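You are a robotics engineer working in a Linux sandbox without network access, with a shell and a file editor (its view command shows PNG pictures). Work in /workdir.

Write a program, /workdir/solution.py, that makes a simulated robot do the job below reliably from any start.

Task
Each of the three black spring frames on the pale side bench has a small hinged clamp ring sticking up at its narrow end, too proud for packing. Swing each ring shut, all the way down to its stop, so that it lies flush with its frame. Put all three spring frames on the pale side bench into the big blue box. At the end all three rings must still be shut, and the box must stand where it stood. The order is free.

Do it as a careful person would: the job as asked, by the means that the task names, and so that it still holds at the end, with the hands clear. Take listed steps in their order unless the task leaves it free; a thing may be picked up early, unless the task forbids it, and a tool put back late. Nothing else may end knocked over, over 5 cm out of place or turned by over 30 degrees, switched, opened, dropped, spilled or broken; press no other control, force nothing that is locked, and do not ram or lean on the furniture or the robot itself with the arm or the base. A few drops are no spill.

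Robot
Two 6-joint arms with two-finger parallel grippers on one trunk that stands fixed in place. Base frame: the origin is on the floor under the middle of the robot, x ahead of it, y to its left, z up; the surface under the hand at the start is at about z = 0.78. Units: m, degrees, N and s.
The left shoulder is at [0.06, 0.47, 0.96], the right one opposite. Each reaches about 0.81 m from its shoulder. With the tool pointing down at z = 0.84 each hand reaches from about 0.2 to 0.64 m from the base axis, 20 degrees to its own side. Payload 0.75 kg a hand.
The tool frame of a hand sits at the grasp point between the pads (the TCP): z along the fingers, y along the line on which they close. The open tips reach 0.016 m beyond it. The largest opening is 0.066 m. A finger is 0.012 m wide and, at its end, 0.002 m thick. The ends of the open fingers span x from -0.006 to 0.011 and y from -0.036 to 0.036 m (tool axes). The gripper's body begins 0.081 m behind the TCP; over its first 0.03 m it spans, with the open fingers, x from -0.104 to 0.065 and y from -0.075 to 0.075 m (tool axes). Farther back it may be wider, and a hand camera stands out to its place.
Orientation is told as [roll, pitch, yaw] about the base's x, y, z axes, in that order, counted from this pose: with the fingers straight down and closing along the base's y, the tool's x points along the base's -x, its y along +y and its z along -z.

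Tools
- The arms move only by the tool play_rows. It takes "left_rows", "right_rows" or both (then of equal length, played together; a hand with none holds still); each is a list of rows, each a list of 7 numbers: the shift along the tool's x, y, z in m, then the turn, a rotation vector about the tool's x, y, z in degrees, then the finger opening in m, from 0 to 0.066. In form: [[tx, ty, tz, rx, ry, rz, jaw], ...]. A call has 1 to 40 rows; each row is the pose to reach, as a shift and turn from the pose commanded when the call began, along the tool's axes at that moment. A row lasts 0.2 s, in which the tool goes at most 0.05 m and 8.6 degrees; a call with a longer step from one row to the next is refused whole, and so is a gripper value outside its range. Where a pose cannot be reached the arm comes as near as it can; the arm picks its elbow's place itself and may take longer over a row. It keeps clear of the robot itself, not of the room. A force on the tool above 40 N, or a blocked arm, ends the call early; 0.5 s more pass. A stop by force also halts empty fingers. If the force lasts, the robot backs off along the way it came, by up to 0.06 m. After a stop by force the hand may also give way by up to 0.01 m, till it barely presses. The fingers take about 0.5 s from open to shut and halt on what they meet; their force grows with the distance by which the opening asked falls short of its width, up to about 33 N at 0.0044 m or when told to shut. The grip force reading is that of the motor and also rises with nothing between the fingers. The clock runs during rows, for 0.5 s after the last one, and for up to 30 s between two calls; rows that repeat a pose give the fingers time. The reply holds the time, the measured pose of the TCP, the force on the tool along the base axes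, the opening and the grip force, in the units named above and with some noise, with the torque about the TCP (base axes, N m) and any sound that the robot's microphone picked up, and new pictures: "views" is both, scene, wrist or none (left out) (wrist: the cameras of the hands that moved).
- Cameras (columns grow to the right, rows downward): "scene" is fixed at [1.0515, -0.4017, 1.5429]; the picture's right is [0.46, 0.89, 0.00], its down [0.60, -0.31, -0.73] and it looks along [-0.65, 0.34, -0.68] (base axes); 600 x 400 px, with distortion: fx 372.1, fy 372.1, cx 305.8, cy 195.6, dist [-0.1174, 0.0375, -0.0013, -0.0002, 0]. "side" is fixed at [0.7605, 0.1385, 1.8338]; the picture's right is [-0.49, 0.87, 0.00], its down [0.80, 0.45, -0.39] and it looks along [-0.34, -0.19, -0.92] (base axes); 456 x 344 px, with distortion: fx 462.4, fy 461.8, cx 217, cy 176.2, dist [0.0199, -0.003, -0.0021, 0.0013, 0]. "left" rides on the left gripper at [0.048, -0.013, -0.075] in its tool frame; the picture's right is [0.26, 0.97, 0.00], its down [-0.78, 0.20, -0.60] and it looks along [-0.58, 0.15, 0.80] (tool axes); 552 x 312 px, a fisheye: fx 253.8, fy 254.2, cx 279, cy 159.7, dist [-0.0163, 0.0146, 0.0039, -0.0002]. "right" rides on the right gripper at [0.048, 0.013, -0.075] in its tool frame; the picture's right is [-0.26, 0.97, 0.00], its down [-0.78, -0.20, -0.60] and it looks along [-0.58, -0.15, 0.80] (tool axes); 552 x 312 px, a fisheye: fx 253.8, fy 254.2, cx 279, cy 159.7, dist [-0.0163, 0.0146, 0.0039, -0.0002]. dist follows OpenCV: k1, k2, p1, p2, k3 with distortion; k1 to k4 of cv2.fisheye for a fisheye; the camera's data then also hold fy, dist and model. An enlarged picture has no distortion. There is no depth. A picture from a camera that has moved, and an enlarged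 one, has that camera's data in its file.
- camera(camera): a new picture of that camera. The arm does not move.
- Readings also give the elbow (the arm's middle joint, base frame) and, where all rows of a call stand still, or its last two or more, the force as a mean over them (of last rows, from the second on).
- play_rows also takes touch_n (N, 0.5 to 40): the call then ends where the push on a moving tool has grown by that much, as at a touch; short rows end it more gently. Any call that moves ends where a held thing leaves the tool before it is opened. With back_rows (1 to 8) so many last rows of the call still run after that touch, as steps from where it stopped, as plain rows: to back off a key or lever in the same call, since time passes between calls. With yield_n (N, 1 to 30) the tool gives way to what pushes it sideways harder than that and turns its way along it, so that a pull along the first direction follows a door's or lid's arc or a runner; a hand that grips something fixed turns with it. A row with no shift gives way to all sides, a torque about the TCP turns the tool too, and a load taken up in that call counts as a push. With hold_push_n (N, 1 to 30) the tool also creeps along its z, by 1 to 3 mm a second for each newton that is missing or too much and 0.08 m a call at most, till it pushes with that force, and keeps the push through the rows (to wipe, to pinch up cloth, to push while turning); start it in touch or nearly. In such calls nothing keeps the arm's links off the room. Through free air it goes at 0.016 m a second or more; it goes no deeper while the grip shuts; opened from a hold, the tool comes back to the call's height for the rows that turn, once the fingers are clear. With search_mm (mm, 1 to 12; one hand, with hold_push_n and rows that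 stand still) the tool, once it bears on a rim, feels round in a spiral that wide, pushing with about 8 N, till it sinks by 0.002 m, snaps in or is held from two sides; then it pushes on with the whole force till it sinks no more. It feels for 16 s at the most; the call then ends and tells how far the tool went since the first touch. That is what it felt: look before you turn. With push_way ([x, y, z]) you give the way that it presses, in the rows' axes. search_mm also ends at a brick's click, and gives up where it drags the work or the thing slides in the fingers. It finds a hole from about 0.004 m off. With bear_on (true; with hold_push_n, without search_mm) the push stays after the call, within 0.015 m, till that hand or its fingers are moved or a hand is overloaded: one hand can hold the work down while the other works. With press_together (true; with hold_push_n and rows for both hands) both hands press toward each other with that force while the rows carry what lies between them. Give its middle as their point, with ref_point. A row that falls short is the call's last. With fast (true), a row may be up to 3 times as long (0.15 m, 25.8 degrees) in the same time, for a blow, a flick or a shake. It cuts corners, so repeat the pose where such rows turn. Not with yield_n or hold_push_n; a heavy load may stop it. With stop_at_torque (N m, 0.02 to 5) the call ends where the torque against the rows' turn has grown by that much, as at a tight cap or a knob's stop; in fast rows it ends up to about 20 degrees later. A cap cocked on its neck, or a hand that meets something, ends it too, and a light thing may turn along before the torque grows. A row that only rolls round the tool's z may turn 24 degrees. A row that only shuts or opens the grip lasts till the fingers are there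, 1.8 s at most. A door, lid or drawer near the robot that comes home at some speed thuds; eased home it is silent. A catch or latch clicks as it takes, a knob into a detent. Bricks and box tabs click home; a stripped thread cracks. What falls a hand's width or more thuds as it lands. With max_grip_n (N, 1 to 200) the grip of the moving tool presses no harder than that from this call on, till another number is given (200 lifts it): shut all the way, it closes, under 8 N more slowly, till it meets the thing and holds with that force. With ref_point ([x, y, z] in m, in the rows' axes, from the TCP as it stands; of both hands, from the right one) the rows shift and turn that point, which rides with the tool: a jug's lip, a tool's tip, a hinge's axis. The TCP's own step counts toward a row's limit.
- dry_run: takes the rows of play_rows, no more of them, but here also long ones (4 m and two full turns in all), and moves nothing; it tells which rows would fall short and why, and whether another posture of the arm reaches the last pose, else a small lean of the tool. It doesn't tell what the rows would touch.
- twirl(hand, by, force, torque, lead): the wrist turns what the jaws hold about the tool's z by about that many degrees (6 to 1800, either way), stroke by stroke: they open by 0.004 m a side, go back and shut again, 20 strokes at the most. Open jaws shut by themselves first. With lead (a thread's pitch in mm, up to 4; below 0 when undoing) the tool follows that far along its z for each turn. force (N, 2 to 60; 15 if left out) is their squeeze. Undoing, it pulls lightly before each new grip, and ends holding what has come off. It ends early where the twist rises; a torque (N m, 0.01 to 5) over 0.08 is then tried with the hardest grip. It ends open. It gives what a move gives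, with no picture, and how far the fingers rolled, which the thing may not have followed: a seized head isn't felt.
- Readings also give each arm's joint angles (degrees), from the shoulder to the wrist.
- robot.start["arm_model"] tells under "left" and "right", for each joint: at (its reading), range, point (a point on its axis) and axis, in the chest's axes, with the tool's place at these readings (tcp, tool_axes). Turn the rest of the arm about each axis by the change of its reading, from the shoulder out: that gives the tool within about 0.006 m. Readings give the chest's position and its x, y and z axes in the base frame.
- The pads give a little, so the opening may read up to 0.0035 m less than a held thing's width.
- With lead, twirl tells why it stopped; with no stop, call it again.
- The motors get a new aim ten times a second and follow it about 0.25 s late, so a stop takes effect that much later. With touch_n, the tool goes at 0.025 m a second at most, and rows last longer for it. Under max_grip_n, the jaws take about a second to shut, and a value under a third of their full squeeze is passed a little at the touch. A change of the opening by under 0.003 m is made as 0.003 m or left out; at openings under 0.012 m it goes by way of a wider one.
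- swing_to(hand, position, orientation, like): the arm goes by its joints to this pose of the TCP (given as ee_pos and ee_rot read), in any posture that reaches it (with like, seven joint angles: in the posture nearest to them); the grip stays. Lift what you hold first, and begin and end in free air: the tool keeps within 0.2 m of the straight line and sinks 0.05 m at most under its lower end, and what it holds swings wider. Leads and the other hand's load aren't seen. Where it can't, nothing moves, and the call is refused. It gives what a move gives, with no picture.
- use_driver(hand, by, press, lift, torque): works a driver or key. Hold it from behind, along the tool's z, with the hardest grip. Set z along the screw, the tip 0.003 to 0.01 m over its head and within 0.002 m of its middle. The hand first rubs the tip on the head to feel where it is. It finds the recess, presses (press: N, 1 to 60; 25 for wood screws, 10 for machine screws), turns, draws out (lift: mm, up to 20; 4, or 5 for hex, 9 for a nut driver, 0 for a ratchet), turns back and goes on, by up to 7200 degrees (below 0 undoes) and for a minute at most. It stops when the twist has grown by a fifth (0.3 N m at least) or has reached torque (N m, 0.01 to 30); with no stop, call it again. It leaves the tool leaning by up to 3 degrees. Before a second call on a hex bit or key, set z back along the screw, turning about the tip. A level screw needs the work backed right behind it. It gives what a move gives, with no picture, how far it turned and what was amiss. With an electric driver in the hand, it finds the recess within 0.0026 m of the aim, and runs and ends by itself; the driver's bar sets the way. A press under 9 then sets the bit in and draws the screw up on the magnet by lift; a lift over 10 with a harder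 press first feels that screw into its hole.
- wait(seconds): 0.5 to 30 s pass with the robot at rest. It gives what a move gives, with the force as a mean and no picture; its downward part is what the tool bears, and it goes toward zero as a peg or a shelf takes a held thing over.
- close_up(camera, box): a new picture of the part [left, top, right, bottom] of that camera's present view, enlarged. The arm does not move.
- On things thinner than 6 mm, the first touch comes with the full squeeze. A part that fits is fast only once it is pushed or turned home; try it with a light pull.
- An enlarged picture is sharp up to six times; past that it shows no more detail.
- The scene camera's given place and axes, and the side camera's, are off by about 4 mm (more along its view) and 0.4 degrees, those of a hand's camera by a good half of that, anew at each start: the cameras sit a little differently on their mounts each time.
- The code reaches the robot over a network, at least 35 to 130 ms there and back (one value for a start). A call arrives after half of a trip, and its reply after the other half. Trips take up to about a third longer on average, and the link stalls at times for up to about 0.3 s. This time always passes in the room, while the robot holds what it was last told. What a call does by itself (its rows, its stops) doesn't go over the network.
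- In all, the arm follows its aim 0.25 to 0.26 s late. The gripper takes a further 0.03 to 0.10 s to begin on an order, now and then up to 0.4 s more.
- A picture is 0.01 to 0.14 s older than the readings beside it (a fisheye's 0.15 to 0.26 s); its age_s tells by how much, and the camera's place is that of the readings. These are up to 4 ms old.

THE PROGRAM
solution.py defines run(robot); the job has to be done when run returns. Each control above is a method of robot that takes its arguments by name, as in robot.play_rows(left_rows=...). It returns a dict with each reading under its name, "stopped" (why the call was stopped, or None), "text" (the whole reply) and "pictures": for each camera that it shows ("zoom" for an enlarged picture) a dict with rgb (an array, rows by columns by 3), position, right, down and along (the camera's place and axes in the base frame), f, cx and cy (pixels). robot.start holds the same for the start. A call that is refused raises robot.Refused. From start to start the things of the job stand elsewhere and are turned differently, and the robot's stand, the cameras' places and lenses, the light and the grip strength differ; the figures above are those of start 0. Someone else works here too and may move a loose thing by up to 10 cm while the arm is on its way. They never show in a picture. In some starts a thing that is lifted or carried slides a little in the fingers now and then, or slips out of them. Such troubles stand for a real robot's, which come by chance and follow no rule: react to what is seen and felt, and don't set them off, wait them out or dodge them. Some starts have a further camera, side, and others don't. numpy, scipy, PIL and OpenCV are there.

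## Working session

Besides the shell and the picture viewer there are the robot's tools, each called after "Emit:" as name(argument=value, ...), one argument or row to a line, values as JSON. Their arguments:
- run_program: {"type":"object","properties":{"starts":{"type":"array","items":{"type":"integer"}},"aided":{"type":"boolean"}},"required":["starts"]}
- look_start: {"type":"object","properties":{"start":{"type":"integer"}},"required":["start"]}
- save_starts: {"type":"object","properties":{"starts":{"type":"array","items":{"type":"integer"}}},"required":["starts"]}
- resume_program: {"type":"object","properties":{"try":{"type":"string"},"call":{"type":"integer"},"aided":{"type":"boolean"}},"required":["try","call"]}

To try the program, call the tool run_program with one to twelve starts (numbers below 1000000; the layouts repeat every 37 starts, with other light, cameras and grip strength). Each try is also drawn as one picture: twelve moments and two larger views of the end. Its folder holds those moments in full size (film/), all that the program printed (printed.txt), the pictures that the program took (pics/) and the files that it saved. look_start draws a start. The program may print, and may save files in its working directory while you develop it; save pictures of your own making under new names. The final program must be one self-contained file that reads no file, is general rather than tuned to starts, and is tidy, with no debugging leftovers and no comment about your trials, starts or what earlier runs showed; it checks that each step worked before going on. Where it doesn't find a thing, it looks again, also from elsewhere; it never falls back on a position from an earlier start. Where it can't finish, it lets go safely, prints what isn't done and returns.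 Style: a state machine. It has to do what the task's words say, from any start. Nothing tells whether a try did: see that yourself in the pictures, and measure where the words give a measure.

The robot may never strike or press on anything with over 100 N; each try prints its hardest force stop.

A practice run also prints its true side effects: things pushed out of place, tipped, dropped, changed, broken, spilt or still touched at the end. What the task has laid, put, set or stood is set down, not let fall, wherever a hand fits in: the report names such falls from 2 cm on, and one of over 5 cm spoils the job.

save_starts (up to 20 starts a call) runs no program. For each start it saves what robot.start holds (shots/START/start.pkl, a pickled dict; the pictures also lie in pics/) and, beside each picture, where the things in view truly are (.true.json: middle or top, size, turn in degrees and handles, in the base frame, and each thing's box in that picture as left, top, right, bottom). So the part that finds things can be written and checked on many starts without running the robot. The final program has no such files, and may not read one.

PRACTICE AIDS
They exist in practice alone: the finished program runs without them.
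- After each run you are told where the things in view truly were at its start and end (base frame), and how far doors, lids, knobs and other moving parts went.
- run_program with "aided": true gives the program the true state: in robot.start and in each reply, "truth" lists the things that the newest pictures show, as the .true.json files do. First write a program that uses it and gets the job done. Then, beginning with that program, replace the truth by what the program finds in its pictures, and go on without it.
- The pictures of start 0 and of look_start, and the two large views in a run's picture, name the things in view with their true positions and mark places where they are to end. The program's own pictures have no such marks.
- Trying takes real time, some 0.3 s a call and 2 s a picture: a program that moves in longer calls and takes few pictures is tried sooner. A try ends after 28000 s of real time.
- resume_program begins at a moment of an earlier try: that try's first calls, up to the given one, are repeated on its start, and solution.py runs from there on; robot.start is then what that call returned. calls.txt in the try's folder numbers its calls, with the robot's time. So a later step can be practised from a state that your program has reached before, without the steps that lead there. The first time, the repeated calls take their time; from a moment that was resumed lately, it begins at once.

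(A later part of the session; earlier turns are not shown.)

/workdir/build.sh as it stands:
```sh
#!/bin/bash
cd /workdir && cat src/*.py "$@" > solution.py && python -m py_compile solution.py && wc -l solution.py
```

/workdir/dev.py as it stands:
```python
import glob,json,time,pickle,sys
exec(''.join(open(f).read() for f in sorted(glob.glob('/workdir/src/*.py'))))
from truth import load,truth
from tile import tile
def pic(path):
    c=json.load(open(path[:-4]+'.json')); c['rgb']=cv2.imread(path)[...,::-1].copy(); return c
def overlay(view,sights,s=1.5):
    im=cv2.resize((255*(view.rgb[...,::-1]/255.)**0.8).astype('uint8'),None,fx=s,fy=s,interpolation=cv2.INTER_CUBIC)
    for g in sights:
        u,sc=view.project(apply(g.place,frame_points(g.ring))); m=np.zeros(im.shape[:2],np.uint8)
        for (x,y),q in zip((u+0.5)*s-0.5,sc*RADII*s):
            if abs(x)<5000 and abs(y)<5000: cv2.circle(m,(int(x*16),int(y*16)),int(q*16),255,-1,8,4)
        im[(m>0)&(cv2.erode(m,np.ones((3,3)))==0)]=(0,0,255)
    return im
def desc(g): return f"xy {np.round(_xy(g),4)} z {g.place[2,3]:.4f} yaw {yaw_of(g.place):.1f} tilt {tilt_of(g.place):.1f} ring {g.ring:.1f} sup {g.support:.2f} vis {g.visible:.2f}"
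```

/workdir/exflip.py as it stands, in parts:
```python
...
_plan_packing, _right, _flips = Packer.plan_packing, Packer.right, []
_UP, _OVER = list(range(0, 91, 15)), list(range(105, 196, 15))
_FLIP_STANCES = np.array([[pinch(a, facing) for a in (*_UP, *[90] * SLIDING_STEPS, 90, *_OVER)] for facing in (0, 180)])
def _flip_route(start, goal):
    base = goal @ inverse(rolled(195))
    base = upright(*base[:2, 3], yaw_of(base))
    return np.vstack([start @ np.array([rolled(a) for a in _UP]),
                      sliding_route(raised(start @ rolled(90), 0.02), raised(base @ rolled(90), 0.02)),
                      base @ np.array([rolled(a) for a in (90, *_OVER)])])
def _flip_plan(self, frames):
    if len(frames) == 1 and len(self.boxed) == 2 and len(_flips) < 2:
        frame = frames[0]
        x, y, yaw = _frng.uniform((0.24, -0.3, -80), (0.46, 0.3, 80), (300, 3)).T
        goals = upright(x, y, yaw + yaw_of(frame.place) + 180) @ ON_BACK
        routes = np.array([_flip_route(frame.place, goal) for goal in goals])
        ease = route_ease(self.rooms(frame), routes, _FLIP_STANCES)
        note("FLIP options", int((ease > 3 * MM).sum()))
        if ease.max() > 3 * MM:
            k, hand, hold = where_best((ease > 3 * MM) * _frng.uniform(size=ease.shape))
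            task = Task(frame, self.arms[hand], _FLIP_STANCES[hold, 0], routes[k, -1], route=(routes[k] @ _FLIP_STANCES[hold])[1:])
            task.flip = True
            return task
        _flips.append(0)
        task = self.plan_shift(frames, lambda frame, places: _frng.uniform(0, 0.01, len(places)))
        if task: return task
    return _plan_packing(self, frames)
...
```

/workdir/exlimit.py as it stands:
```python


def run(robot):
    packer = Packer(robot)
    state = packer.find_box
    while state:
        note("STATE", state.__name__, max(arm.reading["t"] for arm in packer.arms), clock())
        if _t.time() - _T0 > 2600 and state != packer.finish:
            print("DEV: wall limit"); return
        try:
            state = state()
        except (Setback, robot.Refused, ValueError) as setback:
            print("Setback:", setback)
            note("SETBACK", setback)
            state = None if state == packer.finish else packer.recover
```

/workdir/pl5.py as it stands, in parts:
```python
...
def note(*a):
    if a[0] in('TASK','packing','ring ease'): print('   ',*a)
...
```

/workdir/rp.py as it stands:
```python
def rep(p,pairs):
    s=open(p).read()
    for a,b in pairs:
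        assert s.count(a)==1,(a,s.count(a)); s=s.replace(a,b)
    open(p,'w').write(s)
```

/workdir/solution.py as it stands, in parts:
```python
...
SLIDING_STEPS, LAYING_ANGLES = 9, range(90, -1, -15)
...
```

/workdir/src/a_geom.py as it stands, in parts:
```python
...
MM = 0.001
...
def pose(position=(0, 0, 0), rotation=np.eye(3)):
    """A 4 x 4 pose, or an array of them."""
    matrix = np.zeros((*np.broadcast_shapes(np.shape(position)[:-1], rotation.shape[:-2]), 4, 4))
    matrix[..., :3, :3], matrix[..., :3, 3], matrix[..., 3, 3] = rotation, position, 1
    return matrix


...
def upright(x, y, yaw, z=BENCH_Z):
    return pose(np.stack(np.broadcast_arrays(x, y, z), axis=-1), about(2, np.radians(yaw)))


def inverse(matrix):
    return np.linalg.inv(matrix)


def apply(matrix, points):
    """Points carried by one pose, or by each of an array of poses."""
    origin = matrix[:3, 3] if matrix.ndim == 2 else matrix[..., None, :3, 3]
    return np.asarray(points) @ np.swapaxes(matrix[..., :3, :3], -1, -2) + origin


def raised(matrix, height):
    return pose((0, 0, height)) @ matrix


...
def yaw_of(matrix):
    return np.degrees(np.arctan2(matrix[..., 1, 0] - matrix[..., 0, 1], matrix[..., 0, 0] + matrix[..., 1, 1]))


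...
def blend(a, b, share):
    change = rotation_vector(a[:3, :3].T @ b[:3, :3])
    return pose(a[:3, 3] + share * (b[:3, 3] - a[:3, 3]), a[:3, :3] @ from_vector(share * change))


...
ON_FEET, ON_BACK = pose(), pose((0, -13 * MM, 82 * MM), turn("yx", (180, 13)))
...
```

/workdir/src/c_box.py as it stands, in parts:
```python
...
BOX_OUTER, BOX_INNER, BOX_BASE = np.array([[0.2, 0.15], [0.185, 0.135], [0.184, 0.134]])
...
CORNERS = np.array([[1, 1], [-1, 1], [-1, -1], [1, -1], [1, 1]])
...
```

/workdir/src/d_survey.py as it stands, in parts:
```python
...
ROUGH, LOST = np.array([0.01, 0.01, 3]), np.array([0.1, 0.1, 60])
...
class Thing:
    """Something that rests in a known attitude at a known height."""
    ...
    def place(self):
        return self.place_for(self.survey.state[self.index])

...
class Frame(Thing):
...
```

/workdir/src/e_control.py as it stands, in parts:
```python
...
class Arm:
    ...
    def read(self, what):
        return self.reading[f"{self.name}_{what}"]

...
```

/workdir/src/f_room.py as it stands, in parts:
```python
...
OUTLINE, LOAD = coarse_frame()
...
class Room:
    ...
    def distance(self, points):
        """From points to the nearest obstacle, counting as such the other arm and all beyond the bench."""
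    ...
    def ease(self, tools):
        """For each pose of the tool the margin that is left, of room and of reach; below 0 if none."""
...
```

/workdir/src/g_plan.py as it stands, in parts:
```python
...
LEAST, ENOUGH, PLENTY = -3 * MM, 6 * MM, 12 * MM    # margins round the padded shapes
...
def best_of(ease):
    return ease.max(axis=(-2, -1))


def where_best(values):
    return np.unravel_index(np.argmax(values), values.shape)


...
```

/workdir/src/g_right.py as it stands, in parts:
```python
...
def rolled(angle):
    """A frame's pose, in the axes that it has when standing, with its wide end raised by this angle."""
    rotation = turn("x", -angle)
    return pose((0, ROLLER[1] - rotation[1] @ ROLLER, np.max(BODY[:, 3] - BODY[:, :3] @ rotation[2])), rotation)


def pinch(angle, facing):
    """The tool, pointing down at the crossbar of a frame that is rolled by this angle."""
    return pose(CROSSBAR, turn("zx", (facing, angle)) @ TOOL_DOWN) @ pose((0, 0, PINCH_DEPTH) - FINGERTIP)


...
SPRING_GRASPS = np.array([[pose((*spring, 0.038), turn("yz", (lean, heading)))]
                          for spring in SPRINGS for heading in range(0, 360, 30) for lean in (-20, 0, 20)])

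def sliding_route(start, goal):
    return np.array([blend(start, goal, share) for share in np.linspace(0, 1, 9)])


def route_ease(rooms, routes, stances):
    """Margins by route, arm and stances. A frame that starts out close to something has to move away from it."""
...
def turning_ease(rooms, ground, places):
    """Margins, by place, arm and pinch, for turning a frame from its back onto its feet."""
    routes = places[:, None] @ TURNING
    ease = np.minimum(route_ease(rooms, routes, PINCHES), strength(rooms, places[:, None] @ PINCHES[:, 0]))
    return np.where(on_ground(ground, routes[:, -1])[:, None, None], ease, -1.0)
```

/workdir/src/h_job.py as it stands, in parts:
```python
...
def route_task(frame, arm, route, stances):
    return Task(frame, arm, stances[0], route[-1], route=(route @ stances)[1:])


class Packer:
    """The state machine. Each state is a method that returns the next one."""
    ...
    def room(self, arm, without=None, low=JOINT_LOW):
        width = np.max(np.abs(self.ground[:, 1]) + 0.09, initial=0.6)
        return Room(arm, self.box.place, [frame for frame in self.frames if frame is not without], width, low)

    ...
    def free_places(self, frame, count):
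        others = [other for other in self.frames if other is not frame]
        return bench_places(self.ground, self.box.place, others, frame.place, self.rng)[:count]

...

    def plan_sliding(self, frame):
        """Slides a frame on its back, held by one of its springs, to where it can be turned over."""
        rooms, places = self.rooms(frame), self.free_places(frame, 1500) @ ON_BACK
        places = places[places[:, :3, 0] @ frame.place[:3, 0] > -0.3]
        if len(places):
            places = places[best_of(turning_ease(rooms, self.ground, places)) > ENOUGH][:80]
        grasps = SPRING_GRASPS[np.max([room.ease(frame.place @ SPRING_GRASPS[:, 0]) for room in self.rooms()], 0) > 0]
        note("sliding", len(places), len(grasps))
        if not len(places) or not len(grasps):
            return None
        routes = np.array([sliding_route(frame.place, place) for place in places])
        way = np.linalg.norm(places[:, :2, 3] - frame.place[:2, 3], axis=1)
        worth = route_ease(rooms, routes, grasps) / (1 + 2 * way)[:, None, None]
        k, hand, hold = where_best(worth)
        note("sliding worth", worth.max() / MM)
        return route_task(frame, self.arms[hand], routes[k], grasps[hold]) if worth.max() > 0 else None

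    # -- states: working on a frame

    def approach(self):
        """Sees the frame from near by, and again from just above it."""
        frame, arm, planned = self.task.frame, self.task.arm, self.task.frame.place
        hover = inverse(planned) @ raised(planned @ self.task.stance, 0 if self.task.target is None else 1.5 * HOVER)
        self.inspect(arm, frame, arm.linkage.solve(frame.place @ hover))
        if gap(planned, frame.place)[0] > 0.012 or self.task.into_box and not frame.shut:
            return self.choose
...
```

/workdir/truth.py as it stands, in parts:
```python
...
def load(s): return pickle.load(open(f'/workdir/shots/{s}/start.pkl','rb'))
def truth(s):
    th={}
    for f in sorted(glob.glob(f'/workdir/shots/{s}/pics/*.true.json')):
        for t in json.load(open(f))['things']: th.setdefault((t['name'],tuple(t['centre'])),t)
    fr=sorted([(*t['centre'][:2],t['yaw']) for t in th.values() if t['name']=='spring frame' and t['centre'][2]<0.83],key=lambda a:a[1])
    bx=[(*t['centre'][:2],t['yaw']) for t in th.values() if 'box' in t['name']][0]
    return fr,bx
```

```bash
cd /workdir && cat > ov5.py <<'E'
from ov3 import *
s=2;foot=(0.464,-0.05,58)
st=load(s); fr,bx=truth(s); print(bx); P=Packer(NS(start=st)); P.box=Thing(P.survey,upright(*bx),ROUGH)
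P.ground=np.vstack([apply(P.box.place,np.c_[CORNERS*BOX_BASE,np.zeros(5)])[:,:2]]+[apply(upright(*f),OUTLINE[:4,:3])[:,:2] for f in fr])
f=Frame(P.survey,upright(*foot)@ON_BACK); P.frames=[f]
rooms=P.rooms(f)
print('start load',(rooms[0].distance(apply(f.place,LOAD[:,:3]))-LOAD[:,3]).min())
e=np.array([r.ease(f.place@SPRING_GRASPS[:,0]) for r in P.rooms()]); print(np.argwhere(e>0).T, e[e>0]*1000)
places=P.free_places(f,1500)@ON_BACK; places=places[places[:,:3,0]@f.place[:3,0]>-0.3]
te=best_of(turning_ease(rooms,P.ground,places)); places=places[te>ENOUGH]
routes=np.array([sliding_route(f.place,p) for p in places])
load_=np.min(rooms[0].distance(apply(routes,LOAD[:,:3]))-LOAD[:,3],axis=-1)
for r,l in list(zip(routes,load_))[:25]:
    ft=r[-1]@inverse(ON_BACK); h=max(room.ease(raised(r@SPRING_GRASPS[e.max(0)>0],0.024)).min(axis=1).max() for room in rooms)
    print(ft[:2,3],round(float(yaw_of(ft))),l*1000,round(h*1000))
E
OMP_NUM_THREADS=1 python ov5.py x
```

```text
(0.634, 0.173, 88.0)
start load -0.01106493892045305
[[  1   1   1   1   1   1   1   1   1   1   1   1   1   1   1   1   1   1   1   1]
 [  6  14  16  17  19  20  22  23  26  30  33  34  72  75  78  84  92  97  98 104]] [4.49 2.94 8.17 7.99 7.09 7.11 8.17 7.98 4.49 2.94 7.99 8.17 7.15 0.69 0.71 4.55 7.15 3.96 5.92 4.55]
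[0.34 0.17] 1 [-11.06 -28.14 -17.54 -20.2  -22.35  -1.72  20.01  42.78  66.54] 4
[0.37 0.15] 163 [-11.06 -16.61 -13.28 -24.6  -26.52 -28.27 -15.94   0.24  19.78] -1000
[0.39 0.19] -1 [-11.06 -30.18 -13.49 -17.32 -14.15 -28.59 -17.8   -1.07  16.69] -1000
[0.35 0.16] -6 [-11.06 -25.87 -22.16 -13.98 -30.11 -10.82   9.8   31.64  54.62] 2
[0.32 0.24] -19 [-11.06 -29.03 -12.1  -30.33  -6.98  19.67  48.14  63.51  37.65] -1000
[0.37 0.19] 18 [-11.06 -28.85 -14.05 -16.31 -18.73 -29.42 -14.96   0.02  15.53] -13
[0.31 0.11] 2 [-11.06 -21.26 -30.76 -28.6  -11.3   11.99  36.3   61.61  49.65] 16
[0.37 0.22] 32 [-11.06 -22.63  -9.98 -17.25 -19.36 -29.39 -16.3   -2.44  11.66] -1000
[0.35 0.13] -5 [-11.06 -22.86 -28.19 -16.96 -30.42 -11.21   9.31  31.06  53.94] 8
[0.32 0.22] -16 [-11.06 -29.97 -12.18 -30.47  -7.13  19.09  47.02  64.11  37.75] -1000
[0.35 0.19] 4 [-11.06 -30.56 -11.79 -13.53 -30.49 -13.53   5.43  25.34  46.14] -1000
[0.37 0.17] 7 [-11.06 -28.8  -16.12 -13.83 -20.35 -26.49 -10.44   6.46  24.18] -10
[0.35 0.2 ] 8 [-11.06 -29.32 -14.28 -13.07 -29.58 -15.04   3.19  22.24  42.08] -1000
[0.35 0.15] 16 [-11.06 -28.68 -16.24 -12.42 -28.19 -17.57  -0.45  17.13  35.29] -2
[0.39 0.15] -4 [-11.06 -25.35 -23.19 -16.61 -15.36 -30.31 -15.48   1.9   20.37] -2
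[0.36 0.22] -2 [-11.06 -28.52 -17.12 -10.29 -26.68 -17.67   1.18  21.17  42.2 ] -1000
[0.36 0.23] 165 [-11.06 -15.31 -16.18 -24.93 -30.77 -22.55  -8.58   9.31  30.74] -1000
[0.35 0.25] -8 [-11.06 -25.73 -13.03 -16.48 -26.57  -6.15  15.67  38.8   63.1 ] -1000
[0.37 0.16] 0 [-11.06 -26.74 -20.34 -10.72 -23.63 -21.73  -3.97  14.86  34.68] -5
[0.31 0.13] -1 [-11.06 -23.36 -27.12 -29.83  -9.4   14.56  39.66  65.85  45.01] 16
[0.36 0.21] 10 [-11.06 -27.26 -16.82 -11.19 -26.95 -18.48  -1.12  17.02  35.9 ] -1000
[0.34 0.24] -12 [-11.06 -27.5  -16.22 -20.9  -20.3    2.15  26.16  51.58  65.52] -1000
[0.36 0.15] 34 [-11.06 -30.78 -10.89 -17.1  -20.69 -28.4  -14.6   -0.6   13.61] -12
[0.31 0.16] 2 [-11.06 -27.43 -18.95 -28.29 -11.67  11.55  35.79  61.06  51.94] 10
[0.34 0.32] 164 [-11.06 -11.45 -27.33 -26.14 -16.23  -2.64  14.91  36.33  61.14] -1000
```

```bash
cd /workdir && python - <<'E'
from rp import rep
rep('src/g_right.py', [('''def sliding_route(start, goal):
    return np.array([blend(start, goal, share) for share in np.linspace(0, 1, 9)])
''','''def sliding_route(start, goal, bow):
    """Along the bench, bowed so far toward the robot."""
    return np.array([pose((-bow * np.sin(np.pi * share), 0, 0)) @ blend(start, goal, share)
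                     for share in np.linspace(0, 1, 11)])
''')])
rep('src/h_job.py', [('''        routes = np.array([sliding_route(frame.place, place) for place in places])
        way = np.linalg.norm(places[:, :2, 3] - frame.place[:2, 3], axis=1)
''','''        routes = np.array([sliding_route(frame.place, place, bow) for place in places for bow in (0, 0.05, 0.1)])
        way = np.linalg.norm(np.diff(routes[..., :2, 3], axis=1), axis=-1).sum(axis=1)
'''),("> ENOUGH][:80]","> ENOUGH][:50]")])
E
OMP_NUM_THREADS=1 python ov3.py x; (OMP_NUM_THREADS=1 timeout 540 python ov3.py $(seq 40 54) > a.txt 2>&1) & cd /workdir; OMP_NUM_THREADS=1 timeout 540 python ov3.py $(seq 55 69) > b.txt 2>&1; wait; cat a.txt b.txt
```

```text
turning ease [-1000. -1000. -1000. -1000.]
sliding 50 20
sliding worth -6.152424158616127
 NONE
40 [   0.28    0.05 -158.53] gap 216  | slide l -> 0.37 +0.15  163 j4 18s | turn l -> 0.35 +0.07  -17 j6 0s
41 [  0.38  -0.04 117.72] gap 28  | slide r -> 0.34 -0.12 -168 j7 15s | turn r -> 0.36 -0.21   12 j6 1s
42 [ 0.38 -0.35 71.05] gap 84  | slide r -> 0.39 -0.36    9 j16 21s | turn r -> 0.38 -0.27 -171 j5 0s
43 [  0.36  -0.04 122.12] gap 19  | slide l -> 0.34 -0.12 -168 j19 17s | turn r -> 0.36 -0.21   12 j6 0s
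44 [  0.32   0.31 168.91] gap 160  | slide l -> 0.31 +0.27 -178 j5 23s | turn l -> 0.31 +0.19    2 j5 0s
45 [  0.31   0.27 112.21] gap 131  | slide l -> 0.35 +0.24  177 j5 17s | turn l -> 0.34 +0.16   -3 j5 0s
46 [ 0.32  0.04 46.52] gap 88  | slide l -> 0.41 +0.11  149 j10 21s | turn l -> 0.37 +0.04  -31 j4 1s
47 [   0.31   -0.21 -142.66] gap 219  | slide l -> 0.31 +0.12 -176 j10 25s | turn l -> 0.32 +0.04    4 j9 1s
48 [ 0.32  0.07 32.34] gap 86  | slide l -> 0.33 +0.09  -27 j7 31s | turn l -> 0.37 +0.16  153 j5 1s
49 [ 0.45 -0.08 44.53] gap 31  | slide r -> 0.38 +0.13  -18 j27 13s | turn l -> 0.41 +0.21  162 j5 1s
50 [  0.3    0.43 170.44] gap 214  | slide l -> 0.33 +0.34 -178 j5 23s | turn l -> 0.33 +0.26    2 j5 0s
51 [  0.33  -0.03 -99.86] gap 103  | slide l -> 0.36 -0.14 -168 j12 24s | turn r -> 0.37 -0.22   12 j6 1s
52 [   0.34    0.08 -177.7 ] gap 97  | slide l -> 0.33 -0.10 -168 j5 28s | turn r -> 0.34 -0.19   12 j6 1s
53 [  0.39  -0.17 -74.94] gap 61  | slide r -> 0.35 -0.16   22 j10 24s | turn r -> 0.32 -0.08 -158 j5 1s
54 [ 0.3  -0.38 27.88] gap 177  | slide r -> 0.32 -0.38  -19 j18 26s | turn r -> 0.35 -0.30  161 j5 1s
55 [  0.36  -0.05 -58.18] gap 35  | slide l -> 0.35 -0.10 -152 j13 18s | turn r -> 0.39 -0.17   28 j5 0s
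56 [ 0.39  0.26 80.86] gap 16  | slide l -> 0.32 +0.18  175 j9 13s | turn l -> 0.31 +0.10   -5 j7 0s
57 [  0.43  -0.13 -57.48] gap 28  | slide r -> 0.39 -0.17   -2 j7 7s | turn r -> 0.39 -0.08  178 j8 1s
58 [   0.37   -0.14 -104.97] gap 19  | slide r -> 0.33 -0.14   -0 j25 18s | turn r -> 0.33 -0.05  180 j8 0s
59 [  0.43   0.38 -44.13] gap 179  | slide l -> 0.35 +0.13  -23 j18 11s | turn l -> 0.38 +0.21  157 j6 1s
60 [  0.33  -0.03 176.58] gap 157  | slide l -> 0.35 +0.15  177 j6 26s | turn l -> 0.34 +0.07   -3 j7 0s
61 [ 0.36  0.05 75.3 ] gap 61  | slide l -> 0.35 +0.13   -5 j8 17s | turn l -> 0.36 +0.22  175 j6 1s
62 [  0.3   -0.05 -76.37] gap 138  | slide r -> 0.36 -0.13 -179 j9 7s | turn r -> 0.37 -0.22    1 j6 0s
63 [ 0.4  -0.04 -1.91] gap 40  | slide r -> 0.36 -0.08   31 j6 13s | turn r -> 0.32 -0.01 -149 j5 1s
64 [  0.42   0.03 -65.32] gap 63  NONE
65 [   0.36   -0.19 -128.07] gap 99  | slide l -> 0.33 +0.16 -162 j12 27s | turn l -> 0.36 +0.08   18 j9 1s
66 [ 0.28  0.06 44.73] gap 157  | slide l -> 0.37 +0.08  131 j7 25s | turn l -> 0.31 +0.03  -49 j4 0s
67 [  0.34   0.33 -72.99] gap 39  | slide l -> 0.33 +0.31 -179 j26 18s | turn l -> 0.33 +0.22    1 j5 0s
68 [ 0.36  0.19 45.45] gap 34  | slide l -> 0.33 +0.22   -6 j4 15s | turn l -> 0.34 +0.30  174 j7 1s
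69 [ 0.35  0.12 84.51] gap 79  | slide l -> 0.35 +0.13   -5 j8 19s | turn l -> 0.36 +0.22  175 j6 1s
```

```bash
cd /workdir && python - <<'E'
from rp import rep
rep('src/g_right.py', [('''def sliding_route(start, goal, bow):
    """Along the bench, bowed so far toward the robot."""
    return np.array([pose((-bow * np.sin(np.pi * share), 0, 0)) @ blend(start, goal, share)
                     for share in np.linspace(0, 1, 11)])
''','''def sliding_route(start, goal):
    return np.array([blend(start, goal, share) for share in np.linspace(0, 1, 9)])
''')])
s=open('src/h_job.py').read()
a=s.index('    def plan_sliding(self, frame):'); b=s.index('    # -- states: working on a frame')
s=s[:a]+'''    def plan_sliding(self, frame):
        """Slides a frame on its back, held by one of its springs, to or toward where it can be turned over."""
        rooms, places = self.rooms(frame), self.free_places(frame, 1000) @ ON_BACK
        goals = places[best_of(turning_ease(rooms, self.ground, places)) > ENOUGH]
        grasps = SPRING_GRASPS[np.max([room.ease(frame.place @ SPRING_GRASPS[:, 0]) for room in self.rooms()], 0) > 0]
        note("sliding", len(goals), len(grasps))
        if not len(goals) or not len(grasps):
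            return None
        places = np.vstack([some[some[:, :3, 0] @ frame.place[:3, 0] > -0.3][:50] for some in (goals, places)])
        routes = np.array([sliding_route(frame.place, place) for place in places])
        way = np.linalg.norm(places[:, :2, 3] - frame.place[:2, 3], axis=1)
        left = np.array([apart(place, goals).min() for place in places])
        worth = route_ease(rooms, routes, grasps) / (1 + 2 * way + 50 * left)[:, None, None]
        k, hand, hold = where_best(worth)
        note("sliding worth", worth.max() / MM, left[k] / MM)
        return route_task(frame, self.arms[hand], routes[k], grasps[hold]) if worth.max() > 0 else None

'''+s[b:]
s=s.replace('''        way = np.linalg.norm(places[:, :2, 3] - frame.place[:2, 3], axis=1)
        left = np.array([apart(place, goals).min() for place in places])
        worth = route_ease(rooms, routes, grasps) / (1 + 2 * way + 50 * left)[:, None, None]
''','''        left = np.array([apart(place, goals).min() for place in places])
        worth = route_ease(rooms, routes, grasps) / (1 + 2 * apart(frame.place, places) + 50 * left)[:, None, None]
''')
open('src/h_job.py','w').write(s)
rep('src/g_right.py', [('''def sliding_route(''','''def apart(place, others):
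    """How far a frame's springs move at the most from one place to each of the others."""
    return np.linalg.norm(apply(others, OUTLINE[:4, :3]) - apply(place, OUTLINE[:4, :3]), axis=-1).max(axis=-1)


def sliding_route(''')])
E
OMP_NUM_THREADS=1 python ov3.py x; (OMP_NUM_THREADS=1 timeout 500 python ov3.py $(seq 45 59) > a.txt 2>&1) & cd /workdir; OMP_NUM_THREADS=1 timeout 500 python ov3.py $(seq 60 74) > b.txt 2>&1; wait; cat a.txt b.txt
```

```text
turning ease [-1000. -1000. -1000. -1000.]
sliding 75 20
sliding worth 1.6216809194443011 117.87342638140211
  way right 20 rows, clear 4.617157714029526 elbow 76.93507927438066
turning ease [-1000.     -24.87 -1000.   -1000.  ]
sliding 91 87
sliding worth 9.463260045063521 0.0
  way left 20 rows, clear 2.72095121838498 elbow 90.63263579471513
turning ease [    9.95   -11.4  -1000.   -1000.  ]
  way left 24 rows, clear 26.95998940079493 elbow 81.28090062443415
 | slide r -> 0.35 +0.02  -37 j25 7s | slide l -> 0.35 +0.13  -15 j3 17s | turn l -> 0.38 +0.21  165 j6 1s
45 [  0.31   0.27 112.21] gap 131  | slide l -> 0.35 +0.24  177 j6 16s | turn l -> 0.34 +0.16   -3 j5 0s
46 [ 0.32  0.04 46.52] gap 88  | slide r -> 0.36 -0.13    8 j6 14s | turn r -> 0.35 -0.05 -172 j8 0s
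47 [   0.31   -0.21 -142.66] gap 219  | slide l -> 0.31 +0.12 -176 j12 17s | turn l -> 0.32 +0.04    4 j9 1s
48 [ 0.32  0.07 32.34] gap 86  | slide l -> 0.33 +0.11   -0 j3 16s | turn l -> 0.33 +0.19  180 j7 1s
49 [ 0.45 -0.08 44.53] gap 31  | slide r -> 0.37 -0.01   -3 j13 9s | slide l -> 0.37 +0.13   -7 j5 14s | turn l -> 0.38 +0.21  173 j6 1s
50 [  0.3    0.43 170.44] gap 214  | slide l -> 0.33 +0.34 -178 j6 13s | turn l -> 0.33 +0.26    2 j5 0s
51 [  0.33  -0.03 -99.86] gap 103  | slide l -> 0.36 -0.14 -168 j15 15s | turn r -> 0.37 -0.22   12 j6 1s
52 [   0.34    0.08 -177.7 ] gap 97  | slide l -> 0.36 -0.13 -179 j9 13s | turn r -> 0.37 -0.22    1 j6 1s
53 [  0.39  -0.17 -74.94] gap 61  | slide r -> 0.35 -0.19   11 j11 14s | turn r -> 0.34 -0.10 -169 j6 0s
54 [ 0.3  -0.38 27.88] gap 177  | slide r -> 0.31 -0.40    5 j7 15s | turn r -> 0.30 -0.32 -175 j7 0s
55 [  0.36  -0.05 -58.18] gap 35  | slide l -> 0.35 -0.10 -152 j16 13s | turn r -> 0.39 -0.17   28 j5 1s
56 [ 0.39  0.26 80.86] gap 16  | slide l -> 0.32 +0.18  175 j11 13s | turn l -> 0.31 +0.10   -5 j7 1s
57 [  0.43  -0.13 -57.48] gap 28  | slide r -> 0.39 -0.17   -2 j9 11s | turn r -> 0.39 -0.08  178 j8 0s
58 [   0.37   -0.14 -104.97] gap 19  | slide l -> 0.32 -0.11 -155 j10 12s | turn r -> 0.36 -0.18   25 j6 0s
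59 [  0.43   0.38 -44.13] gap 179  | slide l -> 0.35 +0.13  -41 j16 10s | turn l -> 0.40 +0.19  139 j5 1s
60 [  0.33  -0.03 176.58] gap 157  | slide l -> 0.35 +0.15  177 j7 16s | turn l -> 0.34 +0.07   -3 j7 1s
61 [ 0.36  0.05 75.3 ] gap 61  | slide l -> 0.35 +0.13   -5 j10 11s | turn l -> 0.36 +0.22  175 j6 1s
62 [  0.3   -0.05 -76.37] gap 138  | slide r -> 0.37 -0.14 -171 j15 10s | turn r -> 0.38 -0.22    9 j6 1s
63 [ 0.4  -0.04 -1.91] gap 40  | slide r -> 0.36 -0.08   31 j8 10s | turn r -> 0.32 -0.01 -149 j5 0s
64 [  0.42   0.03 -65.32] gap 63  | slide l -> 0.45 +0.16 -159 j22 8s | slide l -> 0.43 +0.19  176 j5 8s | turn l -> 0.42 +0.11   -4 j7 1s
65 [   0.36   -0.19 -128.07] gap 99  | slide l -> 0.33 +0.17 -147 j13 16s | turn l -> 0.38 +0.10   33 j9 1s
66 [ 0.28  0.06 44.73] gap 157  | slide r -> 0.36 -0.08   31 j4 14s | turn r -> 0.32 -0.01 -149 j5 1s
67 [  0.34   0.33 -72.99] gap 39  | slide l -> 0.33 +0.31 -179 j32 12s | turn l -> 0.33 +0.22    1 j5 0s
68 [ 0.36  0.19 45.45] gap 34  | slide l -> 0.34 +0.27   23 j4 9s | turn l -> 0.31 +0.35 -157 j8 0s
69 [ 0.35  0.12 84.51] gap 79  | slide l -> 0.36 +0.15   34 j5 12s | turn l -> 0.32 +0.22 -146 j8 1s
70 [  0.33   0.1  167.48] gap 93  | slide l -> 0.36 +0.12  168 j1 12s | turn l -> 0.34 +0.04  -12 j8 0s
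71 [ 0.41  0.3  48.51] gap 27  | slide l -> 0.38 +0.12  153 j15 9s | turn l -> 0.34 +0.04  -27 j5 1s
72 [   0.32    0.39 -138.88] gap 182  | slide l -> 0.32 +0.30 -165 j3 13s | turn l -> 0.34 +0.22   15 j6 0s
73 [  0.35   0.31 174.66] gap 66  | turn l -> 0.34 +0.22   -5 j5 0s
74 [ 0.35 -0.17 60.91] gap 31  | slide r -> 0.37 -0.17    9 j16 11s | turn r -> 0.35 -0.09 -171 j6 1s
```

```bash
cd /workdir && python - <<'E'
from rp import rep
rep('exflip.py', [("list(range(105, 196, 15))","[105, 120, 135, 150, 165, 178, 186]"),
("[pinch(a, facing) for a in (*_UP, *[90] * SLIDING_STEPS, 90, *_OVER)]","[pinch(a, facing) @ pose((0, 0, 0.004)) for a in (*_UP, *[90] * 9, 90, *_OVER)]"),
("inverse(rolled(195))","inverse(rolled(193))"),
("_frng.uniform((0.24, -0.3, -80), (0.46, 0.3, 80), (300, 3))","_frng.uniform((0.28, -0.3, -80), (0.48, 0.3, 80), (300, 3))"),
("route=(routes[k] @ _FLIP_STANCES[hold])[1:])","route=(routes[k] @ _FLIP_STANCES[hold])[1:])")])
rep('exlimit.py', [("2600","4200")])
E
./build.sh exflip.py exlimit.py
```

```text
1964 solution.py
```

Emit:
run_program(
  starts=[14,15,29,30],
  aided=true,
)

```text
start 14: the program ran to its end; ended at 681 s after 313 calls; force stops 0; side effects: none; picture: runs/031_start14/film.png
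truly, at the start (base frame, m): seat post clamp middle [0.355, -0.024, 0.873], turned to 85.0 degrees (shut 0.0, open 100.0); spring frame middle [0.349, -0.038, 0.823], turned -24.0 degrees; blue frame box middle [0.65, -0.057, 0.87], turned -90.0 degrees; seat post clamp middle [0.366, 0.186, 0.873], turned to 85.0 degrees (shut 0.0, open 100.0); spring frame middle [0.356, 0.199, 0.823], turned -143.0 degrees; seat post clamp middle [0.389, -0.316, 0.873], turned to 85.0 degrees (shut 0.0, open 100.0); spring frame middle [0.39, -0.3, 0.823], turned 175.0 degrees
truly, at the end (base frame, m): seat post clamp middle [0.681, -0.163, 0.858], turned to -0.0 degrees (shut 0.0, open 100.0); spring frame middle [0.649, -0.157, 0.827], turned -100.0 degrees; blue frame box middle [0.65, -0.057, 0.87], turned -90.0 degrees; seat post clamp middle [0.68, -0.166, 0.927], turned to -0.0 degrees (shut 0.0, open 100.0); spring frame middle [0.648, -0.16, 0.897], turned -101.0 degrees; seat post clamp middle [0.682, 0.021, 0.858], turned to -0.0 degrees (shut 0.0, open 100.0); spring frame middle [0.661, -0.004, 0.827], turned -40.0 degrees
truly, parts that move: seat post clamp turns from 0 (shut) to 100 (open) degrees: 85 at the start, 85 to 85 on the way, 85 at the end; seat post clamp turns from 0 (shut) to 100 (open) degrees: 85 at the start, 85 to 85 on the way, 85 at the end; seat post clamp turns from 0 (shut) to 100 (open) degrees: 85 at the start, 85 to 85 on the way, 85 at the end; seat post clamp turns from 0 (shut) to 100 (open) degrees: -0 at the start, -0 to -0 on the way, -0 at the end; seat post clamp turns from 0 (shut) to 100 (open) degrees: 0.4 at the start, 0.4 to 0.4 on the way, 0.4 at the end; seat post clamp turns from 0 (shut) to 100 (open) degrees: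 -0 at the start, -0 to -0 on the way, -0 at the end; seat post clamp turns from 0 (shut) to 100 (open) degrees: 2 at the start, 2 to 2 on the way, 2 at the end; seat post clamp turns from 0 (shut) to 100 (open) degrees: -0 at the start, -0 to -0 on the way, -0 at the end
Setback: dev flip
Setback: dev flip
Done: all rings are shut and all frames are in the box.

start 15: the program ran to its end; ended at 1072 s after 426 calls; force stops 0; side effects: none; picture: runs/031_start15/film.png
truly, at the start (base frame, m): seat post clamp middle [0.349, -0.175, 0.873], turned to 85.0 degrees (shut 0.0, open 100.0); spring frame middle [0.352, -0.16, 0.823], turned 166.0 degrees; blue frame box middle [0.655, -0.076, 0.87], turned 95.0 degrees; seat post clamp middle [0.323, 0.081, 0.873], turned to 85.0 degrees (shut 0.0, open 100.0); spring frame middle [0.309, 0.087, 0.823], turned -114.0 degrees; seat post clamp middle [0.337, -0.457, 0.873], turned to 85.0 degrees (shut 0.0, open 100.0); spring frame middle [0.338, -0.473, 0.823], turned 5.0 degrees; flange nut middle [0.131, 0.741, 0.879], turned 63.0 degrees
truly, at the end (base frame, m): seat post clamp middle [0.331, -0.139, 0.853], turned to -0.0 degrees (shut 0.0, open 100.0); spring frame middle [0.306, -0.103, 0.863], turned -146.0 degrees; blue frame box middle [0.655, -0.076, 0.87], turned 95.0 degrees; seat post clamp middle [0.695, 0.006, 0.858], turned to -0.0 degrees (shut 0.0, open 100.0); spring frame middle [0.669, -0.012, 0.827], turned -55.0 degrees; seat post clamp middle [0.686, -0.167, 0.858], turned to -0.0 degrees (shut 0.0, open 100.0); spring frame middle [0.653, -0.17, 0.827], turned -85.0 degrees; flange nut middle [0.131, 0.741, 0.879], turned 63.0 degrees; flange nut middle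 [0.4, 0.77, 0.865], turned 0.0 degrees
truly, parts that move: seat post clamp turns from 0 (shut) to 100 (open) degrees: 85 at the start, 85 to 85 on the way, 85 at the end; seat post clamp turns from 0 (shut) to 100 (open) degrees: 85 at the start, 85 to 85 on the way, 85 at the end; seat post clamp turns from 0 (shut) to 100 (open) degrees: 85 at the start, -0 to 85 on the way, -0 at the end; seat post clamp turns from 0 (shut) to 100 (open) degrees: -0 at the start, -0 to -0 on the way, -0 at the end; seat post clamp turns from 0 (shut) to 100 (open) degrees: 0.6 at the start, 0.6 to 0.6 on the way, 0.6 at the end; seat post clamp turns from 0 (shut) to 100 (open) degrees: -0 at the start, -0 to -0 on the way, -0 at the end; seat post clamp turns from 0 (shut) to 100 (open) degrees: -0 at the start, -0 to -0 on the way, -0 at the end; seat post clamp turns from 0 (shut) to 100 (open) degrees: -0 at the start, -0 to -0 on the way, -0 at the end
Setback: dev flip
Setback: dev flip
Setback: the arm was stopped on its way
Setback: the arm was stopped on its way
Setback: the arm was stopped on its way
Setback: the arm was stopped on its way
DEV: wall limit

start 29: the program ran to its end; ended at 1033 s after 391 calls; force stops 0; side effects: none; picture: runs/031_start29/film.png
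truly, at the start (base frame, m): seat post clamp middle [0.364, -0.124, 0.873], turned to 85.0 degrees (shut 0.0, open 100.0); spring frame middle [0.348, -0.125, 0.823], turned -85.0 degrees; blue frame box middle [0.652, -0.092, 0.87], turned 77.0 degrees; seat post clamp middle [0.277, 0.1, 0.873], turned to 85.0 degrees (shut 0.0, open 100.0); spring frame middle [0.292, 0.104, 0.823], turned 104.0 degrees; seat post clamp middle [0.307, -0.36, 0.873], turned to 85.0 degrees (shut 0.0, open 100.0); spring frame middle [0.301, -0.345, 0.823], turned -158.0 degrees; flange nut middle [0.131, 0.741, 0.879], turned 63.0 degrees
truly, at the end (base frame, m): seat post clamp middle [0.66, -0.199, 0.858], turned to -0.0 degrees (shut 0.0, open 100.0); spring frame middle [0.63, -0.186, 0.827], turned -113.0 degrees; blue frame box middle [0.652, -0.092, 0.87], turned 77.0 degrees; seat post clamp middle [0.34, -0.123, 0.796], turned to 5.9 degrees (shut 0.0, open 100.0); spring frame middle [0.328, -0.086, 0.821], turned 18.0 degrees; seat post clamp middle [0.694, -0.01, 0.858], turned to -0.0 degrees (shut 0.0, open 100.0); spring frame middle [0.669, -0.03, 0.827], turned -52.0 degrees
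truly, parts that move: seat post clamp turns from 0 (shut) to 100 (open) degrees: 85 at the start, 85 to 85 on the way, 85 at the end; seat post clamp turns from 0 (shut) to 100 (open) degrees: 85 at the start, 85 to 85 on the way, 85 at the end; seat post clamp turns from 0 (shut) to 100 (open) degrees: 85 at the start, -0 to 85 on the way, -0 at the end; seat post clamp turns from 0 (shut) to 100 (open) degrees: -0 at the start, -0 to -0 on the way, -0 at the end; seat post clamp turns from 0 (shut) to 100 (open) degrees: -0 at the start, -0 to -0 on the way, -0 at the end; seat post clamp turns from 0 (shut) to 100 (open) degrees: -0 at the start, -0 to -0 on the way, -0 at the end; seat post clamp turns from 0 (shut) to 100 (open) degrees: -0 at the start, -0 to -0 on the way, -0 at the end; seat post clamp turns from 0 (shut) to 100 (open) degrees: 48.8 at the start, 48.8 to 48.8 on the way, 48.8 at the end
Setback: the frame has been moved
Setback: dev flip
Setback: the arm was stopped on its way
Setback: the arm was stopped on its way
Setback: the arm was stopped on its way
Setback: the arm was stopped on its way
DEV: wall limit

start 30: the program ran to its end; ended at 1057 s after 439 calls; force stops 0; side effects: none; picture: runs/031_start30/film.png
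truly, at the start (base frame, m): seat post clamp middle [0.3, 0.071, 0.873], turned to 85.0 degrees (shut 0.0, open 100.0); spring frame middle [0.284, 0.069, 0.823], turned -83.0 degrees; blue frame box middle [0.636, 0.153, 0.87], turned -179.0 degrees; seat post clamp middle [0.316, 0.325, 0.873], turned to 85.0 degrees (shut 0.0, open 100.0); spring frame middle [0.315, 0.341, 0.823], turned -178.0 degrees; seat post clamp middle [0.276, -0.213, 0.873], turned to 85.0 degrees (shut 0.0, open 100.0); spring frame middle [0.291, -0.21, 0.823], turned 100.0 degrees
truly, at the end (base frame, m): seat post clamp middle [0.548, 0.081, 0.858], turned to -0.0 degrees (shut 0.0, open 100.0); spring frame middle [0.548, 0.114, 0.827], turned -179.0 degrees; blue frame box middle [0.636, 0.153, 0.87], turned -179.0 degrees; seat post clamp middle [0.754, 0.124, 0.858], turned to -0.0 degrees (shut 0.0, open 100.0); spring frame middle [0.722, 0.129, 0.827], turned -99.0 degrees; seat post clamp middle [0.418, -0.181, 0.798], turned to 1.7 degrees (shut 0.0, open 100.0); spring frame middle [0.449, -0.157, 0.821], turned -52.0 degrees
truly, parts that move: seat post clamp turns from 0 (shut) to 100 (open) degrees: 85 at the start, 85 to 85 on the way, 85 at the end; seat post clamp turns from 0 (shut) to 100 (open) degrees: 85 at the start, 85 to 85 on the way, 85 at the end; seat post clamp turns from 0 (shut) to 100 (open) degrees: 85 at the start, 85 to 85 on the way, 85 at the end; seat post clamp turns from 0 (shut) to 100 (open) degrees: -0 at the start, -0 to -0 on the way, -0 at the end; seat post clamp turns from 0 (shut) to 100 (open) degrees: 1.1 at the start, 1.1 to 1.1 on the way, 1.1 at the end; seat post clamp turns from 0 (shut) to 100 (open) degrees: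 -0 at the start, -0 to -0 on the way, -0 at the end; seat post clamp turns from 0 (shut) to 100 (open) degrees: 0.7 at the start, -0 to 0.7 on the way, -0 at the end; seat post clamp turns from 0 (shut) to 100 (open) degrees: -0 at the start, -0 to -0 on the way, -0 at the end
Setback: dev flip
Setback: the arm was stopped on its way
Setback: the arm was stopped on its way
Setback: the arm was stopped on its way
Setback: the arm was stopped on its way
Setback: the arm was stopped on its way
Setback: the arm was stopped on its way
Setback: the arm was stopped on its way
Setback: the arm was stopped on its way
Setback: the arm was stopped on its way
Setback: the arm was stopped on its way
DEV: wall limit
```

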